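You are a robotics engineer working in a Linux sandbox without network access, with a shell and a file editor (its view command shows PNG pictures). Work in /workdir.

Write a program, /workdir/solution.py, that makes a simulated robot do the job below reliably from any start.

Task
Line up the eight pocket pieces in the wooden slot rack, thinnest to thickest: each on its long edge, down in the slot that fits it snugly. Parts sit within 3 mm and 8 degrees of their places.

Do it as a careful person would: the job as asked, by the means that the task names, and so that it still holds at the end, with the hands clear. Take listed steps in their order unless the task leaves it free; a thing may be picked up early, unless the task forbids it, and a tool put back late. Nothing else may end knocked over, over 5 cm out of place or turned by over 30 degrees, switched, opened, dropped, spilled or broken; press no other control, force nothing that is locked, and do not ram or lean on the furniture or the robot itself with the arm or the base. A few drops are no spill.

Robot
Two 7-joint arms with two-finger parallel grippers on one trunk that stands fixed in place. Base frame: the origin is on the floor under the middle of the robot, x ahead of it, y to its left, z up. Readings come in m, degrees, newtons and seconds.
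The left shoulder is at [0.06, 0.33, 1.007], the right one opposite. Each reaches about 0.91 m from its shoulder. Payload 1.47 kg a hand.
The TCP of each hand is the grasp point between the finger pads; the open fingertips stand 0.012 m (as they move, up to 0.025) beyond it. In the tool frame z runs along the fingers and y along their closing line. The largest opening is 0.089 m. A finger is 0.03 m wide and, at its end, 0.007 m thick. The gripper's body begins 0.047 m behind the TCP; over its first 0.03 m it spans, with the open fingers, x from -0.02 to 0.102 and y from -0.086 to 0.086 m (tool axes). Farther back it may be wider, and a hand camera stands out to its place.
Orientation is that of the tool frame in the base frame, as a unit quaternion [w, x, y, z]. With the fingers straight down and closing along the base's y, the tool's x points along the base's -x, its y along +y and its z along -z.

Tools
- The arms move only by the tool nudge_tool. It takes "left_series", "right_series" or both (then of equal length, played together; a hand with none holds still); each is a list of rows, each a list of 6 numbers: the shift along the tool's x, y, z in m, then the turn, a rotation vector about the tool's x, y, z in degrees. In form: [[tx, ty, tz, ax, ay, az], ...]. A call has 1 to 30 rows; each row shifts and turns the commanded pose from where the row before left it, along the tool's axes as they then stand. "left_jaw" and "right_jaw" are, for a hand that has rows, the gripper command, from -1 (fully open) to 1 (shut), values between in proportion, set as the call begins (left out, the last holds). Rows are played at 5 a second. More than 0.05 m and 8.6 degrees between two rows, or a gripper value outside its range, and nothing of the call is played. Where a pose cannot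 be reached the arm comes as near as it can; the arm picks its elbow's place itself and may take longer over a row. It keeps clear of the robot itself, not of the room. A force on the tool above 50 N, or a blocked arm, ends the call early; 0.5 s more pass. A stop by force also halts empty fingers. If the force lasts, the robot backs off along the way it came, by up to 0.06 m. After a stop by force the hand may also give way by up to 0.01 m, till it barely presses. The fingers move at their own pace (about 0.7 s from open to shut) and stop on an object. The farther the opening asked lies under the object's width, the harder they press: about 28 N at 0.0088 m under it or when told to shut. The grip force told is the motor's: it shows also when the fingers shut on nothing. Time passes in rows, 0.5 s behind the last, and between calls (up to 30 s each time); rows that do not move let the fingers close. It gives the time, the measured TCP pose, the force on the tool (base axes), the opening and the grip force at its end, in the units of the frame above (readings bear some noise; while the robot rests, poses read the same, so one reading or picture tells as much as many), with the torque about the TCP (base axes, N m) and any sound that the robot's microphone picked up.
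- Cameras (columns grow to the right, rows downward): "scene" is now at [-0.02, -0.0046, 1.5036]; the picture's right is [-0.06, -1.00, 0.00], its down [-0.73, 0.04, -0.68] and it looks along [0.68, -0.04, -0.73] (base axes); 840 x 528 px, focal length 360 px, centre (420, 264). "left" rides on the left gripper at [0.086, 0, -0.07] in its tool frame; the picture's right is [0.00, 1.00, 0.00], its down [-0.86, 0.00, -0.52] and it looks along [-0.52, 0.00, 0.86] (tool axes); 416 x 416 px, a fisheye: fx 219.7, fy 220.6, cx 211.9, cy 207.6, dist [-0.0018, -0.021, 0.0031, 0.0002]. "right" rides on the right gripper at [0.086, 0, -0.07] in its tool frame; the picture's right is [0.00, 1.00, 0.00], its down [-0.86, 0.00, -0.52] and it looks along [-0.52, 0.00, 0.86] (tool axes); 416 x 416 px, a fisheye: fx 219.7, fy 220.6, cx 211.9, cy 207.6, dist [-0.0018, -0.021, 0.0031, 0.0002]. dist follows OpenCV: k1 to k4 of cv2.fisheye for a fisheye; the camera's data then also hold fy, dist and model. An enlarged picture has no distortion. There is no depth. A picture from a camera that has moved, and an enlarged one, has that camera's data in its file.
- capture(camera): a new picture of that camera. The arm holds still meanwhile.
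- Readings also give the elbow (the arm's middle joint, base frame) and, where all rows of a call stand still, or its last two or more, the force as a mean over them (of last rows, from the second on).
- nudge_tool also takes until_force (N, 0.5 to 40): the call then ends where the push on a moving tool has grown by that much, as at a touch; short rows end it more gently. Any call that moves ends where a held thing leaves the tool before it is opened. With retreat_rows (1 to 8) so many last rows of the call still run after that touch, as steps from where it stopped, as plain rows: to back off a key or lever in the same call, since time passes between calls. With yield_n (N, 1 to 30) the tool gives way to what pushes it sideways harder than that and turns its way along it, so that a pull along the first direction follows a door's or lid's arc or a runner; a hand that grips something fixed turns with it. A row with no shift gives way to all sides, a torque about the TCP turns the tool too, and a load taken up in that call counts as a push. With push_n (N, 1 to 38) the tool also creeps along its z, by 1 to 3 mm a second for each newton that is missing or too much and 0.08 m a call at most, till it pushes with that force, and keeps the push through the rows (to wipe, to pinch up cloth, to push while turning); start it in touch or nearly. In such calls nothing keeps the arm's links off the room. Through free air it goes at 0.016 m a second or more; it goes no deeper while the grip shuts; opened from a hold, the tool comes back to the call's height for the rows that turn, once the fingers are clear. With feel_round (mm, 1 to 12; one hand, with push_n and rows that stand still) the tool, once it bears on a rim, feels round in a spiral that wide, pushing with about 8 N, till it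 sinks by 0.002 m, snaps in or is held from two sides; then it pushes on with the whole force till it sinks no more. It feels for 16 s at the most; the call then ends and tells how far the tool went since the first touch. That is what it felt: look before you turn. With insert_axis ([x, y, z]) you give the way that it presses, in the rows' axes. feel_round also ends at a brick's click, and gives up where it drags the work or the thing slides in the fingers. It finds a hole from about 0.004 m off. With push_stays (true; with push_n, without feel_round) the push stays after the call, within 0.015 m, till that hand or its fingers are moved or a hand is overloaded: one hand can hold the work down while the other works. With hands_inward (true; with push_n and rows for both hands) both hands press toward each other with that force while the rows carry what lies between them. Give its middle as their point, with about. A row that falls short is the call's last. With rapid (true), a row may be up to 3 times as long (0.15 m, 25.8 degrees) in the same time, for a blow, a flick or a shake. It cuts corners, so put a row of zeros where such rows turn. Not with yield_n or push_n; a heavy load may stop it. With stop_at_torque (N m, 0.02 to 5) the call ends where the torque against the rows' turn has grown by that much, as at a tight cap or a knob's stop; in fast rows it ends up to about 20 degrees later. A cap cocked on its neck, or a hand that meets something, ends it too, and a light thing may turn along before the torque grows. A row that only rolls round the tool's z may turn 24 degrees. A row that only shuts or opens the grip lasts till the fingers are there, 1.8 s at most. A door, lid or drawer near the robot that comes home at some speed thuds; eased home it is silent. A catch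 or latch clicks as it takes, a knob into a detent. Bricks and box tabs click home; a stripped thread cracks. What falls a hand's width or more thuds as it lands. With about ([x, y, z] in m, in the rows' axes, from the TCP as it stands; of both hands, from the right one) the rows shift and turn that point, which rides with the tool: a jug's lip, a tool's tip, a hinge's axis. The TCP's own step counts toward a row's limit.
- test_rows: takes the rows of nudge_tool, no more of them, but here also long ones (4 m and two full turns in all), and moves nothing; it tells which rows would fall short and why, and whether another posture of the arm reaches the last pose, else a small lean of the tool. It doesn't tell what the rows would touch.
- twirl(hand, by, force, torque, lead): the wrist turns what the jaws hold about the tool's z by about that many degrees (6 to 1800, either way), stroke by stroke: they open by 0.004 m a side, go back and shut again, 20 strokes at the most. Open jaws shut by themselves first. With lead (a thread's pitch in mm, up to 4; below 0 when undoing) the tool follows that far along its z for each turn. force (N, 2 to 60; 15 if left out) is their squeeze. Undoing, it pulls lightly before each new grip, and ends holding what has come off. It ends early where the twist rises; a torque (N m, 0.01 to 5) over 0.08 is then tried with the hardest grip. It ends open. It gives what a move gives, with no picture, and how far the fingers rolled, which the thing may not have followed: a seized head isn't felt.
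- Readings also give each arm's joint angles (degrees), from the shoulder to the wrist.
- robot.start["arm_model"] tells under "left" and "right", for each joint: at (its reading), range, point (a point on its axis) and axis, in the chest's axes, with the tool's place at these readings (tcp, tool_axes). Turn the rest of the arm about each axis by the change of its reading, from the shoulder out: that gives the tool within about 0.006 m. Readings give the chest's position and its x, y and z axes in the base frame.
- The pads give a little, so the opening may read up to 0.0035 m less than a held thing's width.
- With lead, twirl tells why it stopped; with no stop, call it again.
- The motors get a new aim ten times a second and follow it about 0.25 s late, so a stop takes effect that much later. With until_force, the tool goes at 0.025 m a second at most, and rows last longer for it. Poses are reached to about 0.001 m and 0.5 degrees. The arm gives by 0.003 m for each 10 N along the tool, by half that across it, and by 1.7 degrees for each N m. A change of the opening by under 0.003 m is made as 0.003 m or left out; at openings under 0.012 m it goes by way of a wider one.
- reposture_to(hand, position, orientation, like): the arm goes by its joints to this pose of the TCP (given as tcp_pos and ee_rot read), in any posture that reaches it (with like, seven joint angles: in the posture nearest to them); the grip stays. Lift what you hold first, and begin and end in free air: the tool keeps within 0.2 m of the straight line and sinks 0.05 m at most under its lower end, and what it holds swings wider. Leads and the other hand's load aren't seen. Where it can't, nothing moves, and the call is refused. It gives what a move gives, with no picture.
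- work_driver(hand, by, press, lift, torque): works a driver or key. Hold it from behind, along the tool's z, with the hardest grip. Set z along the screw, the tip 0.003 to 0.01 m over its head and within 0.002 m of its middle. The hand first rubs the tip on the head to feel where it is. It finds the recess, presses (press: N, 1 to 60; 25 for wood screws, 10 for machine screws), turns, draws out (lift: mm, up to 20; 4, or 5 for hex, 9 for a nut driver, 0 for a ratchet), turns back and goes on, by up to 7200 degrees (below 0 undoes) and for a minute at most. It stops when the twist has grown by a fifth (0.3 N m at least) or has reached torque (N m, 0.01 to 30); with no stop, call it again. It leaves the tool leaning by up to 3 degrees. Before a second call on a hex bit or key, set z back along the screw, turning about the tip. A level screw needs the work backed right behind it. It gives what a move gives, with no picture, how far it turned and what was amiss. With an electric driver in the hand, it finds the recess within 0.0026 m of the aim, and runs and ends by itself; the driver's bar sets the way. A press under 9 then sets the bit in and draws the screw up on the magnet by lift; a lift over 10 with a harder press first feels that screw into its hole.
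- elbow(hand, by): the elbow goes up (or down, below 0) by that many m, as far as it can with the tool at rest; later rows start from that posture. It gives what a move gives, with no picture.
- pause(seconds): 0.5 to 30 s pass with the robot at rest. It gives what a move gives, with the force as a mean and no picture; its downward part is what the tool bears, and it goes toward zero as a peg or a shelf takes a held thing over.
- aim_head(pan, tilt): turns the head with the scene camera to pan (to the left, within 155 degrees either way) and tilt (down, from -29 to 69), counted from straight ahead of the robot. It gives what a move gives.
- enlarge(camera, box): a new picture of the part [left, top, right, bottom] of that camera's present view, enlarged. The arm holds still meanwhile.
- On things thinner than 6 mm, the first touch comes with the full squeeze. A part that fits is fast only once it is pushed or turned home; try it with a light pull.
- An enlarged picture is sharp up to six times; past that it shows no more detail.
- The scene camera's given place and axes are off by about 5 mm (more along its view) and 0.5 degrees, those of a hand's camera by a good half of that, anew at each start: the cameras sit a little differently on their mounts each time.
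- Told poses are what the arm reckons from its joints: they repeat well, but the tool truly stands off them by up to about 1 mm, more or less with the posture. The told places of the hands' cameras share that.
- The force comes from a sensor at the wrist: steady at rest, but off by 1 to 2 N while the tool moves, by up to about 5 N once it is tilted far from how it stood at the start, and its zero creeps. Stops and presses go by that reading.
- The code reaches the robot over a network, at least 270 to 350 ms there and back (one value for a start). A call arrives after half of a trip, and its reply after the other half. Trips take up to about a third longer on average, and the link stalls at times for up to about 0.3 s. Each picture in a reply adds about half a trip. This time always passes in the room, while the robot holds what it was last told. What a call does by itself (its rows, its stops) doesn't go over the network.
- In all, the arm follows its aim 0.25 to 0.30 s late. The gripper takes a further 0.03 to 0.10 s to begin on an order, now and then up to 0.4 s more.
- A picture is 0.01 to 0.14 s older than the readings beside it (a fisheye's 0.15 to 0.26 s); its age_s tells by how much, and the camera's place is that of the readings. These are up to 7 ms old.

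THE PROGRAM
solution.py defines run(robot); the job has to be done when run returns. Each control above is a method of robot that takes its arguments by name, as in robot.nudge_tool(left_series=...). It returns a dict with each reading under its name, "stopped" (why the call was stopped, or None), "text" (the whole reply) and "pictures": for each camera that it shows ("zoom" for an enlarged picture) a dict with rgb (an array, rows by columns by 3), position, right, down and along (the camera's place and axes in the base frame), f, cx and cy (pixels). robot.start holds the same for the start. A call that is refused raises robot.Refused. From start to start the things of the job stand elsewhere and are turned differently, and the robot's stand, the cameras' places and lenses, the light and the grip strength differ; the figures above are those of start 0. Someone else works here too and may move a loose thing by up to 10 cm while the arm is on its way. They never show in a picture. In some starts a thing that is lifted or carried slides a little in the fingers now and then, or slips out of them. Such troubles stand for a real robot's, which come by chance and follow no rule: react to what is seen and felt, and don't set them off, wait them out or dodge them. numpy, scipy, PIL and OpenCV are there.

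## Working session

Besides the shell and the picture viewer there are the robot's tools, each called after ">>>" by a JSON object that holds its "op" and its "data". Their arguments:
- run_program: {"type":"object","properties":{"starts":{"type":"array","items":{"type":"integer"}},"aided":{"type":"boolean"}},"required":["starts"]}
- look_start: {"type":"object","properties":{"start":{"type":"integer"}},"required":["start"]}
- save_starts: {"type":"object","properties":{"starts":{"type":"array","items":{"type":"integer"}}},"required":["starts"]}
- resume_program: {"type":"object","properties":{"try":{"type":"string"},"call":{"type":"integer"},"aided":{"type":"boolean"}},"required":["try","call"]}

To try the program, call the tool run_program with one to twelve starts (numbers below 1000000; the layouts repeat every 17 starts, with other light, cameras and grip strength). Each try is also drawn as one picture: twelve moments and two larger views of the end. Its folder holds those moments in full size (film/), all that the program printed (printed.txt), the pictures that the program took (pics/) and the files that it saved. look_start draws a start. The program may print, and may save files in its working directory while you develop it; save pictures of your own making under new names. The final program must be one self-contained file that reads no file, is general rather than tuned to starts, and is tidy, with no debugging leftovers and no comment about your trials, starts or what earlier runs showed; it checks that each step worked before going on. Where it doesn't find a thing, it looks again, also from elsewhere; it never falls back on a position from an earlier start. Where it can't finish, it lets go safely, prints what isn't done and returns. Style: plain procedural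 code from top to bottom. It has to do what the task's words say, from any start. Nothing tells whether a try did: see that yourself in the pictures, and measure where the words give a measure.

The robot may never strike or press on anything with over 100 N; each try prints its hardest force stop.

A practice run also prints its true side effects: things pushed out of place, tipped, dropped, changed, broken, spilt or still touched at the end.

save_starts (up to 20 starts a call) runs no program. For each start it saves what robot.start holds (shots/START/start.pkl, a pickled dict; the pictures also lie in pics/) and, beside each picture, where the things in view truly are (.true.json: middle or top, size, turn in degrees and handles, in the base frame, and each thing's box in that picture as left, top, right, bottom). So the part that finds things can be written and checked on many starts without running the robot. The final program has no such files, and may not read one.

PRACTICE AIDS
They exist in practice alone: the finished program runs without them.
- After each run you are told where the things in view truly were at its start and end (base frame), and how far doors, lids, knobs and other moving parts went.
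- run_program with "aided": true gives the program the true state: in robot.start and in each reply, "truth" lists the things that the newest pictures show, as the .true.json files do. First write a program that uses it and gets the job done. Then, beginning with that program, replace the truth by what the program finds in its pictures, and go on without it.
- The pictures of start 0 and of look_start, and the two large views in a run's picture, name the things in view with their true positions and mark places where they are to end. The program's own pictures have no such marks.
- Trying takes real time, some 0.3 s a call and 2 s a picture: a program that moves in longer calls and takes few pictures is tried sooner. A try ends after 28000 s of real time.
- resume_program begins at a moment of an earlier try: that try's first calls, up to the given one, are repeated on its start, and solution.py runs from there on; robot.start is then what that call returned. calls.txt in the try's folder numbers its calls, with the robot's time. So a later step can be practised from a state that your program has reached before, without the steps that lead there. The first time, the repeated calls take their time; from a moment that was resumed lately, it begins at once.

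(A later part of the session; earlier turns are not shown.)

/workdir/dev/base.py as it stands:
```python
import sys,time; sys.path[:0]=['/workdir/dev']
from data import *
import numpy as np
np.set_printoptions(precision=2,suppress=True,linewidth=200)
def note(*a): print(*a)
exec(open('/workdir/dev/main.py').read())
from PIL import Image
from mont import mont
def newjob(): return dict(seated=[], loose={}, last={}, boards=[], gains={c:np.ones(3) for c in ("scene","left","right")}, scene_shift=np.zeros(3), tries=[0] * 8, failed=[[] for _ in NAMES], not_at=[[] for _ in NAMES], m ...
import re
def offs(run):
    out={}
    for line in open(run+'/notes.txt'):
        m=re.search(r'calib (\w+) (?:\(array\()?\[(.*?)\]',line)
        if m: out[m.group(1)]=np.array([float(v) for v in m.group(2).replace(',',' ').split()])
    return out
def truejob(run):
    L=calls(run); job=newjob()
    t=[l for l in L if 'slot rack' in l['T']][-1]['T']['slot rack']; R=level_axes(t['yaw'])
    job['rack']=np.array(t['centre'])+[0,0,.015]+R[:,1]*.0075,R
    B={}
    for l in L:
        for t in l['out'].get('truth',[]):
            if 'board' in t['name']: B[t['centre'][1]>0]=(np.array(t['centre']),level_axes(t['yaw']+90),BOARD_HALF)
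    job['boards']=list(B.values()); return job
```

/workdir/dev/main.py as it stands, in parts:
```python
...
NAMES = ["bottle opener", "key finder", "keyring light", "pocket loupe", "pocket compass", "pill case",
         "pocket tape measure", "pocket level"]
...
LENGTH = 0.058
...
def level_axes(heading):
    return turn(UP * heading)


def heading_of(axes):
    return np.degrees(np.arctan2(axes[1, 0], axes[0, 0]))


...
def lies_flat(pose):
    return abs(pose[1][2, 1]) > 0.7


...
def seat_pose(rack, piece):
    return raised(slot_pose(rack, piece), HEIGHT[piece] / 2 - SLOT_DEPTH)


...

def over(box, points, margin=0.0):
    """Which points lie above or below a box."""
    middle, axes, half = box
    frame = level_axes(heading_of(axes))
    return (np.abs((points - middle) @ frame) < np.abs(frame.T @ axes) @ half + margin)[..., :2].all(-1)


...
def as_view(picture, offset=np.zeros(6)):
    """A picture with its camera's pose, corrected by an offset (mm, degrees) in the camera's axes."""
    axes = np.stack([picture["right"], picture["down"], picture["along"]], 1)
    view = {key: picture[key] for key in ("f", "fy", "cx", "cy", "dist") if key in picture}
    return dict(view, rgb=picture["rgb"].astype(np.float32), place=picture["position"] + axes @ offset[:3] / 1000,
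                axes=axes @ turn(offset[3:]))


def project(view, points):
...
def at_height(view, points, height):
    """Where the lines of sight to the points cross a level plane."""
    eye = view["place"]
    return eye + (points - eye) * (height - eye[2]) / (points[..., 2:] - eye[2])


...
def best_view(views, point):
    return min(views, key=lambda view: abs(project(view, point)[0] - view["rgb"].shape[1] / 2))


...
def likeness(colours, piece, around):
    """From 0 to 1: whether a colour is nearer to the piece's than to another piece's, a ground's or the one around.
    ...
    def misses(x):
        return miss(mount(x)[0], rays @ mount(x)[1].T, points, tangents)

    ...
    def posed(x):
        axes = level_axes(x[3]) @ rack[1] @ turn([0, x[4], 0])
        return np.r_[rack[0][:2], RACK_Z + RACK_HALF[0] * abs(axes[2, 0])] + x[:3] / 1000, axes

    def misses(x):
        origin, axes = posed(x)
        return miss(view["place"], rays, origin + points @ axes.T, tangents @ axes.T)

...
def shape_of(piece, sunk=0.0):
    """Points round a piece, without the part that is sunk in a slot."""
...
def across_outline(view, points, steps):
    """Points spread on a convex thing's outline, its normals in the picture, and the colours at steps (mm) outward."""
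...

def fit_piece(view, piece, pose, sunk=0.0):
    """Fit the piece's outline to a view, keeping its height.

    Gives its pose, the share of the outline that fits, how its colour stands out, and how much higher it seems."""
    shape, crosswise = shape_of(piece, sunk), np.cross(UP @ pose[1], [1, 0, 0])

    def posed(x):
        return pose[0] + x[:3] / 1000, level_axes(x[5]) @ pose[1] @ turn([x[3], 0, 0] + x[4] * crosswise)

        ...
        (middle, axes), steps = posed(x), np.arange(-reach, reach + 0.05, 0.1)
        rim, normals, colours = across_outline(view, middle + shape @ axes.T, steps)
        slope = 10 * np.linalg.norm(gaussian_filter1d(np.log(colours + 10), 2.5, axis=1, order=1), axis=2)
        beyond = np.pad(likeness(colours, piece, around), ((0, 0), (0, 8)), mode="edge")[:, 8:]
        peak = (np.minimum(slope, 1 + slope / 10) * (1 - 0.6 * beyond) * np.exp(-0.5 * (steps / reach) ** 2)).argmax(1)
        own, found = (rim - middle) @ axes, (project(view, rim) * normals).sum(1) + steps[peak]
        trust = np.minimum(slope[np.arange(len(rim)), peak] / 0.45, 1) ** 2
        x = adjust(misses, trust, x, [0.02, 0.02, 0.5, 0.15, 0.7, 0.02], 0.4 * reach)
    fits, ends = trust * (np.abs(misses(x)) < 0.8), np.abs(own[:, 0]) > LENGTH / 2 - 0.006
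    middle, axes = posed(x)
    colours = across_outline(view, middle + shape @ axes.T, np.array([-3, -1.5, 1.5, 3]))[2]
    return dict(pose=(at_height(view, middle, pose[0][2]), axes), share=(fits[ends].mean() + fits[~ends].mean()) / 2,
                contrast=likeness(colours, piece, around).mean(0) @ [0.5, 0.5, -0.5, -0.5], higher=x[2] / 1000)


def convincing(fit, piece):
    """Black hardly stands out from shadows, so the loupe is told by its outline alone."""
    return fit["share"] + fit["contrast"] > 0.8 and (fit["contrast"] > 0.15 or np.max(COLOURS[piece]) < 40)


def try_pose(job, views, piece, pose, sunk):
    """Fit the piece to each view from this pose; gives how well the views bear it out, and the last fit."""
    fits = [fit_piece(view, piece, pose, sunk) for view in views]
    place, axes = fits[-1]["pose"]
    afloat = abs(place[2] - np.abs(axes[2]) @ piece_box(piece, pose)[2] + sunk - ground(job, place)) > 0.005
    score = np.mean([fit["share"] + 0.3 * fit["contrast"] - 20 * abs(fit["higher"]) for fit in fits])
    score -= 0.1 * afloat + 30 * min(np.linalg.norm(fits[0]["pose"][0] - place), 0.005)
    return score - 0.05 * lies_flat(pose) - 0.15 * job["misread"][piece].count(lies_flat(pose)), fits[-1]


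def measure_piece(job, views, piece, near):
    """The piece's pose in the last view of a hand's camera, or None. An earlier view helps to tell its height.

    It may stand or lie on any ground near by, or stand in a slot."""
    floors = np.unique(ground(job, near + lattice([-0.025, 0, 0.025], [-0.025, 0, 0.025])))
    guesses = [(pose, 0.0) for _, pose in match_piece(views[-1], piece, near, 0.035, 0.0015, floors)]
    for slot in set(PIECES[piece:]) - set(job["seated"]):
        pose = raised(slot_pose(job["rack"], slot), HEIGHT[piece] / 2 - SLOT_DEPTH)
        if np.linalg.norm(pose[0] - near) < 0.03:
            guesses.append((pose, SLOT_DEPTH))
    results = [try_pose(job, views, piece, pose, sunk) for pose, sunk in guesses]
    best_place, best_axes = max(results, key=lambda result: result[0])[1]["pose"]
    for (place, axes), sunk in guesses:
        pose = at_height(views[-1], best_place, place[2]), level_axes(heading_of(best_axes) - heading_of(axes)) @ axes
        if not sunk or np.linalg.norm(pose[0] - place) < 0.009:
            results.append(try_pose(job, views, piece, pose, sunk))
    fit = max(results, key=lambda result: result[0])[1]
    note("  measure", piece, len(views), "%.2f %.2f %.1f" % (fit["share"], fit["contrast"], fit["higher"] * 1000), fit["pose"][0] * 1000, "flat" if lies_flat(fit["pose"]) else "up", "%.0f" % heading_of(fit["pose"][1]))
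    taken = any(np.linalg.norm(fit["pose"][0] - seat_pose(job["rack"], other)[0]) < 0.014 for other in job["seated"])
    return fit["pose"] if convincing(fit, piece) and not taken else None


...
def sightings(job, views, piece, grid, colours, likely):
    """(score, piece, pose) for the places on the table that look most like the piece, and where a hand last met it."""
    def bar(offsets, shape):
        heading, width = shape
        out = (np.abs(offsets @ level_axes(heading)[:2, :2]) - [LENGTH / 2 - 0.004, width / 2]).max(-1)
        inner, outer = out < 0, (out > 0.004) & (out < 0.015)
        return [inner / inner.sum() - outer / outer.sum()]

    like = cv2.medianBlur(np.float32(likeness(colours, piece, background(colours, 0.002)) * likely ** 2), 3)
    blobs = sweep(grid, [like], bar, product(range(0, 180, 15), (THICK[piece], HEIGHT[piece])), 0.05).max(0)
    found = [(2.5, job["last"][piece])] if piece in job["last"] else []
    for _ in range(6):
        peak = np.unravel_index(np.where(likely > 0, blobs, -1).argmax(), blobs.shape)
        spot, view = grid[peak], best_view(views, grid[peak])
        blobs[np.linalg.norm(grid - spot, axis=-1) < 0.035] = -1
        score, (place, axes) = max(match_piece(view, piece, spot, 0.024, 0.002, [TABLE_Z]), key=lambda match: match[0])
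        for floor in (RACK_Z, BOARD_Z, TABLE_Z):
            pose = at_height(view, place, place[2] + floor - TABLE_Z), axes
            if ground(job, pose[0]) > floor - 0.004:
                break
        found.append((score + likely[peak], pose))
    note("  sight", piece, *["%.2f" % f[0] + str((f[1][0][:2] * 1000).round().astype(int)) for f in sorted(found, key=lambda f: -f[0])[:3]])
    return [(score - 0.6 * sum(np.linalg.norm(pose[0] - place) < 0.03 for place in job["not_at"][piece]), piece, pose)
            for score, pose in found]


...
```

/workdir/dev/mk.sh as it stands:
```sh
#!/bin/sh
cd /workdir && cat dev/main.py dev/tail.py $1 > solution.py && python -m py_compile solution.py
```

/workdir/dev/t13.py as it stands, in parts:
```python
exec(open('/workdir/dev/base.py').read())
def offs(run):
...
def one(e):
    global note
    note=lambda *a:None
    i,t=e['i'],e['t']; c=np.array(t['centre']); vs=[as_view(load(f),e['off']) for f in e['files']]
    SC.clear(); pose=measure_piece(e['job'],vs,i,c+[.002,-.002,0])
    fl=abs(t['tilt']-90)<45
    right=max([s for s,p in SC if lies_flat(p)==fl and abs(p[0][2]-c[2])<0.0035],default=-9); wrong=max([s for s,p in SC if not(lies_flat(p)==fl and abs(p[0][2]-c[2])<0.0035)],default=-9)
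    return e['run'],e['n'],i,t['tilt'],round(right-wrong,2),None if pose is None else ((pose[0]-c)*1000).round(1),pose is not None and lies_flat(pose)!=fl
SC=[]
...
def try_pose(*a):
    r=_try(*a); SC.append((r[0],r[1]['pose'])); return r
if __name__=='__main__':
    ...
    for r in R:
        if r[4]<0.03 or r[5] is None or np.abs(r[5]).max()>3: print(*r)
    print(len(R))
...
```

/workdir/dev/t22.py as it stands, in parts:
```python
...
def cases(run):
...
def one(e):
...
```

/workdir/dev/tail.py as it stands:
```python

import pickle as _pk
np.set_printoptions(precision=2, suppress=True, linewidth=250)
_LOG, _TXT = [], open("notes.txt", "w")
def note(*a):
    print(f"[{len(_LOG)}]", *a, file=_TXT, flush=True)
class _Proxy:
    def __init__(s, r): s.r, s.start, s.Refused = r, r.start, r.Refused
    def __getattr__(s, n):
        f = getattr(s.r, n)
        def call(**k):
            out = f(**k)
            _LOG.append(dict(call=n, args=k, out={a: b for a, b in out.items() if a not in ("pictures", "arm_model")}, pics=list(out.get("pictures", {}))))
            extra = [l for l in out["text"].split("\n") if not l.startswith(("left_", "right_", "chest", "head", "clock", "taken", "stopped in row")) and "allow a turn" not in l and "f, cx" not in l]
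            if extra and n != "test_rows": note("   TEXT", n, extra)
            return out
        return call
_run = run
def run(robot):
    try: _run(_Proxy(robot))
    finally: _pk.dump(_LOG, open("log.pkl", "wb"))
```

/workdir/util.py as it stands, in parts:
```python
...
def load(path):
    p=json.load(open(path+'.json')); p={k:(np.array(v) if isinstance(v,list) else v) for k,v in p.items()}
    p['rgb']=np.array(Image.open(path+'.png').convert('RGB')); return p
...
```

```bash
cd /workdir/dev; cat > t25.py <<'E'
import sys; want=sys.argv[1:]; sys.argv=['x','main.py']
exec(open('/workdir/dev/t22.py').read().split("if __name__")[0])
ims=[]
for w in want:
    run,n,i=w.split(':'); i=int(i)
    e=[e for e in cases('/workdir/runs/'+run) if e['n']==int(n)][0]; one(e)
    views=[dict(v,place=v['place']+e['shift']) for v in (as_view(load(f)) for f in e['Z'])]
    best=sorted(SG[i],key=lambda s:-s[0]); c=e['T'][NAMES[i]]
    print(w,(c*1000).round(),[(round(float(s),2),(p[0]*1000).round().astype(int).tolist()) for s,_,p in best[:4]])
    bad=[p for s,_,p in best if np.linalg.norm((p[0]-c)[:2])>0.03][0]
    row=[]
    for pt,pose in ((c,None),(bad[0],bad)):
        v=best_view(views,pt); im=np.ascontiguousarray(v['rgb'].astype(np.uint8)); px=project(v,pt).astype(int)
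        if pose: cv2.polylines(im,[cv2.convexHull(project(v,pose[0]+shape_of(i)@pose[1].T).astype(np.int32))],True,(0,255,0),1)
        im=np.pad(im,((90,90),(90,90),(0,0))); row.append(cv2.resize(im[px[1]:px[1]+180,px[0]:px[0]+180],(300,300)))
    ims.append(np.vstack(row))
Image.fromarray(np.hstack(ims)).save('v.png')
E
python t25.py 016_start2:223:0 016_start7:236:0 017_start5:292:0 017_start5:457:0 017_start8:237:1 018_start100:102:0
```

```text
016_start2:223:0 [ 517. -373.  781.] [(2.15, [529, -27, 803]), (2.04, [514, -374, 781]), (1.78, [508, -376, 781]), (1.54, [652, -360, 781])]
016_start7:236:0 [679.  78. 773.] [(1.86, [747, -313, 764]), (1.69, [737, 227, 764]), (1.58, [737, 213, 764]), (1.51, [751, 243, 764])]
017_start5:292:0 [ 632. -274.  772.] [(1.79, [650, 258, 764]), (1.65, [636, -274, 772]), (1.65, [733, -197, 772]), (1.59, [833, 327, 764])]
017_start5:457:0 [670. 240. 773.] [(1.88, [696, 55, 803]), (1.78, [681, 337, 772]), (1.66, [661, 242, 773]), (1.61, [653, 242, 773])]
017_start8:237:1 [693. 254. 773.] [(2.5, [581, -152, 775]), (2.25, [575, -150, 775]), (1.86, [601, -152, 775]), (1.77, [632, -7, 805])]
018_start100:102:0 [ 632. -129.  773.] [(1.92, [749, 58, 794]), (1.8, [631, -128, 773]), (1.73, [627, -128, 773]), (1.65, [737, -332, 781])]
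```

View /workdir/dev/v.png

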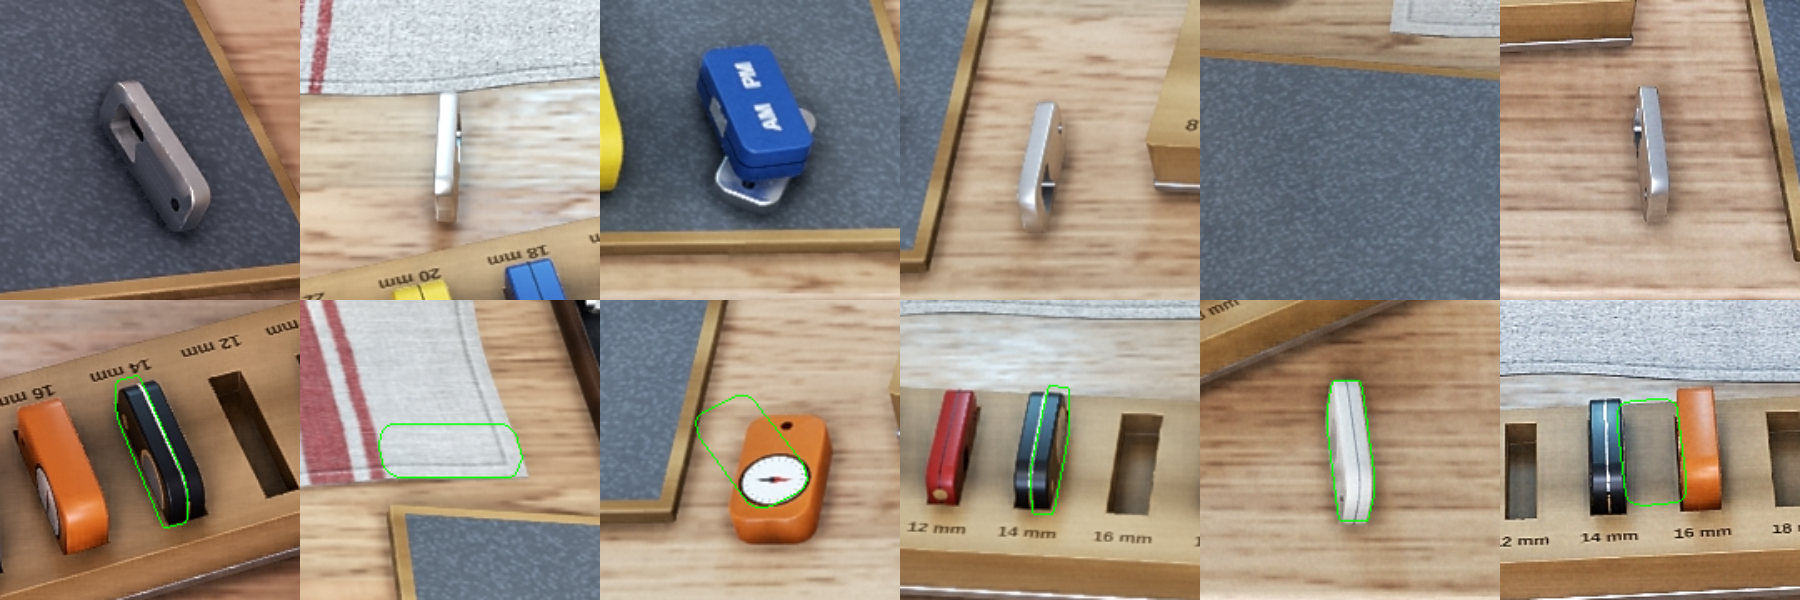

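```bash
cd /workdir/dev; python - <<'E'
p='main.py'; s=open(p).read()
def rep(a,b,n=1):
    global s
    assert s.count(a)==n,(a,s.count(a)); s=s.replace(a,b)
rep('''    taken = any(np.linalg.norm(fit["pose"][0] - seat_pose(job["rack"], other)[0]) < 0.014 for other in job["seated"])
    return fit["pose"] if convincing(fit, piece) and not taken else None
''','''    return fit["pose"] if convincing(fit, piece) and from_seated(job, fit["pose"][0]) > 0.014 else None
''')
rep('''def over(box, points, margin=0.0):''','''def from_seated(job, place):
    """The distance to the nearest seated piece's middle."""
    return min((np.linalg.norm(place - seat_pose(job["rack"], piece)[0]) for piece in job["seated"]), default=np.inf)


def over(box, points, margin=0.0):''')
rep('''        found.append((score + likely[peak], pose))
''','''        found.append((score + likely[peak] - 0.4 * (from_seated(job, pose[0]) < 0.022), pose))
''')
rep('''    return score - 0.05 * lies_flat(pose) - 0.15 * job["misread"][piece].count(lies_flat(pose)), fits[-1]
''','''    score -= 0.15 * job["misread"][piece].count(lies_flat(pose)) + 0.3 * (not convincing(fits[-1], piece))
    return score - (0.05 if len(views) > 1 else 0.2) * lies_flat(pose), fits[-1]
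''')
open(p,'w').write(s)
E
sed -i "s/vs=\[as_view(load(f),e\['off'\]) for f in e\['files'\]\]/vs=[as_view(load(f),e['off']) for f in e['files']]; vs=balanced(e['job'],'left',vs)/" t13.py
time python t13.py 016 017 2>&1 | tail -40
```

```text
s/016_start2 58 3 90 0.23 [ 0.4 -3.3  0. ] False
s/016_start2 243 2 109 -9.93 [-0.6 -1.1 -4. ] False
/017_start15 114 0 0 0.91 [-3.4  0.2  0. ] False
/017_start15 211 3 90 -9.62 [-5.8  4.5 -8. ] True
/017_start15 231 3 90 -9.52 [-3.4  4.9 -8. ] True
/017_start29 38 7 49 -9.81 [3.  4.1 6.5] True
/017_start29 52 7 56 -9.83 [2.1 3.9 6.5] True
/017_start29 644 7 59 -9.86 [2.9 2.7 6.5] True
/017_start29 666 7 57 -9.84 [2.  3.8 6.5] True
/017_start29 680 7 59 -9.87 [1.1 2.1 6.5] True
s/017_start4 236 6 37 -0.1 [ 3.1  3.  -5. ] False
s/017_start4 248 6 31 -9.9 [ 1.9  1.5 -4. ] False
s/017_start4 268 6 31 -9.77 [-1.2 -2.9 -4. ] False
s/017_start4 325 6 63 -9.75 [  0.   -1.1 -12. ] False
s/017_start5 38 0 0 0.48 [-8.7 -0.6  0. ] False
s/017_start5 345 5 90 -9.98 [-2.4  0.1 -8. ] False
s/017_start5 461 0 0 0.73 [-7.2  1.4  0. ] False
s/017_start8 40 0 0 0.56 [-5.6 -1.4  0. ] False
182
0 up 18 [0.12 0.63 0.7 ] | 0 flat 3 [0.28 0.31 0.33] | 
1 up 13 [1.01 1.18 1.19] | 1 flat 7 [0.4  0.42 0.43] | 
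2 up 12 [0.19 0.59 0.73] | 2 flat 20 [0.28 0.3  0.32] | 
3 up 13 [0.77 0.96 1.03] | 3 flat 7 [0.05 0.25 0.28] | 
4 up 13 [0.59 0.68 0.73] | 4 flat 6 [0.28 0.31 0.38] | 
5 up 19 [0.24 0.46 0.57] | 5 flat 1 [0.33 0.33 0.33] | 
6 up 19 [-0.1   0.61  0.77] | 
7 up 17 [0.04 0.26 0.3 ] | 7 flat 2 [0.06 0.08 0.1 ] | 
real	0m57.898s
user	1m52.010s
sys	0m1.168s
```

```bash
cd /workdir/dev; sed "s#exec(open('/workdir/dev/base.py').read())#exec(open('/workdir/dev/base.py').read().replace('main.py','main_v5.py'))#; s/; vs=balanced(e\['job'\],'left',vs)//" t13.py > t13o.py; python t13o.py 016 017 2>&1 | grep " 0 0 \|^0 up"; cat t14.py
```

```text
/017_start15 114 0 0 0.59 [-3.4  0.3  0. ] False
s/017_start5 38 0 0 0.48 [-8.6 -0.6  0. ] False
s/017_start5 461 0 0 0.48 [-6.8  1.4  0. ] False
s/017_start8 40 0 0 0.54 [-5.7 -1.4  0. ] False
0 up 18 [0.13 0.49 0.6 ] | 0 flat 3 [0.28 0.31 0.34] | 
exec(open('/workdir/dev/t13.py').read().split("if __name__=='__main__'")[0])
from PIL import Image
ims=[]
for run,n in [(a.split(':')[0],int(a.split(':')[1])) for a in sys.argv[1:]]:
    e=[e for e in cases(['/workdir/runs/'+run]) if e['n']==n][0]; print(one(e),e['t']['centre'],e['t']['yaw'])
    for s,p in SC: print('  %.2f'%s,p[0]*1000,lies_flat(p),'%.0f'%heading_of(p[1]))
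    for f in e['files']:
        v=as_view(load(f),e['off']); im=cv2.resize(v['rgb'].astype(np.uint8),None,fx=1,fy=1)
        for (s,p),col in zip(SC,[(0,255,0),(255,0,0),(0,255,255),(255,0,255),(255,255,0),(255,255,255),(0,0,0)]):
            px=project(v,p[0]+shape_of(e['i'])@p[1].T); cv2.polylines(im,[(cv2.convexHull(px.astype(np.float32))*8-4).astype(np.int32)],True,col,1,cv2.LINE_AA,3)
        ims.append(im)
Image.fromarray(np.hstack(ims)).save('v.png')
```

```bash
cd /workdir/dev; python t14.py 017_start5:38 017_start8:40 2>&1 | head -40; python - <<'E'
from PIL import Image
im=Image.open('/workdir/dev/v.png'); print(im.size); w=im.width//4; h=im.height
out=Image.new('RGB',(1600,800))
for k in range(4): out.paste(im.crop((k*w+w//4,h//6,k*w+3*w//4,5*h//6)).resize((400,533)),(k*400,0))
out.crop((0,0,1600,533)).save('/workdir/dev/v.png')
E
```

```text
('s/017_start5', 38, 0, 0, np.float64(0.48), array([-8.7, -0.6,  0. ]), np.False_) [0.64, -0.289, 0.781] -82.0
  0.85 [ 631.33 -289.61  781.  ] False 8
  0.37 [ 630.05 -281.54  772.  ] True 8
  0.84 [ 631.32 -289.6   781.  ] False 8
  -0.07 [ 629.58 -287.77  772.  ] True 7
('s/017_start8', 40, 0, 0, np.float64(0.56), array([-5.6, -1.4,  0. ]), np.False_) [0.607, -0.42, 0.781] -81.0
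  0.92 [ 601.4  -421.42  781.  ] False 9
  0.36 [ 597.3  -413.81  772.  ] True 9
  0.92 [ 601.46 -421.4   781.  ] False 9
  -0.07 [ 597.39 -419.57  772.  ] True 10
(1664, 416)
```

View /workdir/dev/v.png

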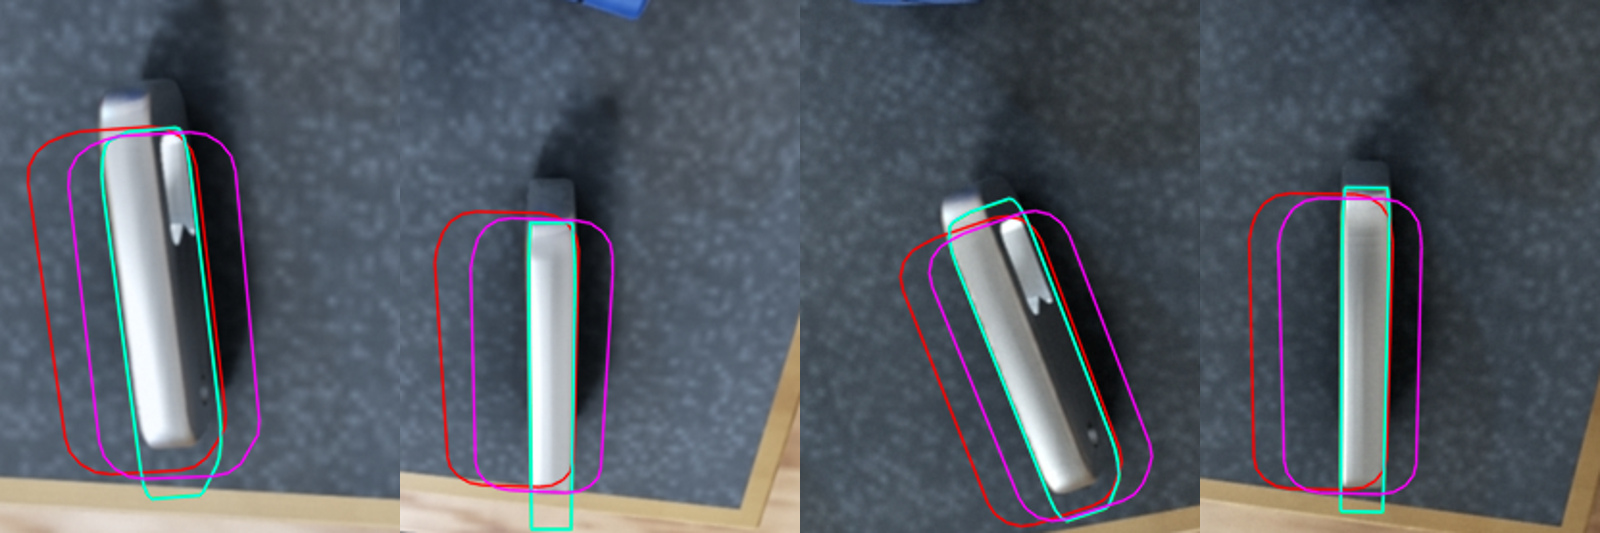

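```bash
cd /workdir/dev; python - <<'E'
p='main.py'; s=open(p).read()
def rep(a,b,n=1):
    global s
    assert s.count(a)==n,(a,s.count(a)); s=s.replace(a,b)
a=s.index('    fits, ends = trust * (np.abs(misses(x)) < 0.8)'); b=s.index('def convincing')
s=s[:a]+'''    share = np.average(trust * (np.abs(misses(x)) < 0.8), weights=evenly(own))

    # The lower part of a shiny piece mirrors the ground, so its colour counts less.
    middle, axes = posed(x)
    rim, _, colours = across_outline(view, middle + shape @ axes.T, np.array([-3, -1.5, 1.5, 3]))
    weights = evenly((rim - middle) @ axes) * (rim[:, 2] - rim[:, 2].min() + 0.005)
    contrast = np.average(likeness(colours, piece, around) @ [0.5, 0.5, -0.5, -0.5], weights=weights)
    return dict(pose=(at_height(view, middle, pose[0][2]), axes), share=share, contrast=contrast, higher=x[2] / 1000)


'''+s[b:]
rep('''def fit_piece(view, piece, pose, sunk=0.0):''','''def evenly(rim):
    """Weights for points on a piece's outline, so that its ends count as much as its long sides."""
    ends = np.abs(rim[:, 0]) > LENGTH / 2 - 0.006
    return np.where(ends, (~ends).sum(), ends.sum())


def fit_piece(view, piece, pose, sunk=0.0):''')
rep('''    fit = max(results, key=lambda result: result[0])[1]
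    note("  measure"''','''    _, fit, sunk = max(results, key=lambda result: result[0])
    for shift in (-0.007, 0.007):
        place, axes = fit["pose"]
        results.append(try_pose(job, views, piece, (place + shift * level_axes(heading_of(axes))[:, 0], axes), sunk))
    fit = max(results, key=lambda result: result[0])[1]
    note("  measure"''')
rep('''* lies_flat(pose), fits[-1]
''','''* lies_flat(pose), fits[-1], sunk
''')
open(p,'w').write(s)
E
python - <<'E'
s=open('/workdir/dev/t13.py').read()
s=s.replace("pose=measure_piece(e['job'],vs,i,c+[.002,-.002,0])","pose=measure_piece(e['job'],vs,i,c+[.002,-.002,0]); e['fit']=max(FT,key=lambda f:f[0])[1]; FT.clear()")
s=s.replace("SC.append((r[0],r[1]['pose']));","SC.append((r[0],r[1]['pose'])); FT.append(r);").replace("SC=[]","SC=[];FT=[]")
s=s.replace("pose is not None and lies_flat(pose)!=fl","pose is not None and lies_flat(pose)!=fl,round(e['fit']['share'],2),round(e['fit']['contrast'],2)")
s=s.replace("        print()","        print('share',np.percentile([r[7] for r in R if r[2]==i],[0,10,50]),'contrast',np.percentile([r[8] for r in R if r[2]==i],[0,10,50]))")
s=s.replace("np.abs(r[5]).max()>3","np.abs(r[5]).max()>2.2")
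open('/workdir/dev/t13.py','w').write(s)
E
time python t13.py 015 016 017 2>&1 | tail -40
```

```text
s/015_start1 178 2 91 0.18 [ 0.1 -2.3 -2. ] False 1.0 0.95
s/015_start3 164 2 47 -10.04 [0.3 3.  5. ] False 0.93 0.97
s/015_start7 178 0 90 0.26 [-0.   2.7  0. ] False 0.9 0.83
s/016_start2 58 3 90 0.22 [ 0.4 -3.3  0. ] False 1.0 0.62
s/016_start2 243 2 109 -10.01 [-0.6 -1.2 -4. ] False 0.89 0.85
/017_start15 211 3 90 -9.67 [-6.   4.1 -8. ] True 0.96 0.22
/017_start15 231 3 90 -9.7 [-4.3  2.8 -8. ] True 0.94 0.25
/017_start29 38 7 49 -9.83 [3.  4.1 6.5] True 0.73 0.64
/017_start29 52 7 56 -9.83 [2.1 3.9 6.5] True 0.73 0.57
/017_start29 644 7 59 -9.89 [2.9 2.7 6.5] True 0.78 0.64
/017_start29 666 7 57 -9.82 [2.  3.8 6.5] True 0.7 0.59
/017_start29 680 7 59 -9.88 [1.1 2.1 6.5] True 0.77 0.6
s/017_start4 236 6 37 -0.21 [ 3.1  3.  -5. ] False 0.55 0.82
s/017_start4 248 6 31 -9.96 [ 1.9  1.5 -4. ] False 0.63 0.83
s/017_start4 268 6 31 -9.77 [-1.8 -2.6 -4. ] False 0.77 0.4
s/017_start4 325 6 63 -9.82 [ -2.   -0.3 -12. ] False 0.7 0.7
s/017_start5 345 5 90 -9.97 [-2.4  0.1 -8. ] False 0.95 0.83
237
0 up 22 [0.14 0.7  0.77] | 0 flat 4 [0.26 0.32 0.35] | share [0.76 0.87 0.96] contrast [0.55 0.65 0.78]
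1 up 16 [1.01 1.21 1.24] | 1 flat 9 [0.42 0.43 0.46] | share [0.8  0.94 1.  ] contrast [0.69 0.81 0.94]
2 up 16 [0.2  0.72 0.81] | 2 flat 23 [0.18 0.29 0.32] | share [0.89 0.96 1.  ] contrast [0.34 0.59 0.88]
3 up 17 [0.78 0.97 1.02] | 3 flat 9 [0.1  0.26 0.27] | share [0.92 0.95 0.99] contrast [0.01 0.08 0.19]
4 up 16 [0.61 0.73 0.88] | 4 flat 7 [0.07 0.25 0.31] | share [0.59 0.96 0.98] contrast [0.28 0.42 0.58]
5 up 24 [0.26 0.55 0.61] | 5 flat 1 [0.35 0.35 0.35] | share [0.86 0.89 0.95] contrast [0.33 0.38 0.58]
6 up 22 [-0.21  0.67  0.94] | share [0.55 0.73 0.98] contrast [0.31 0.32 0.45]
7 up 36 [0.05 0.25 0.33] | 7 flat 2 [0.06 0.08 0.1 ] | share [0.7  0.79 0.98] contrast [0.31 0.36 0.81]
real	1m35.960s
user	3m2.441s
sys	0m1.799s
```

```bash
cd /workdir; sed -i 's/    return np.where(ends, (~ends).sum(), ends.sum())$/    return 1 + np.where(ends, (~ends).sum(), ends.sum())/' dev/main.py; dev/mk.sh && echo ok
```

```text
ok
```

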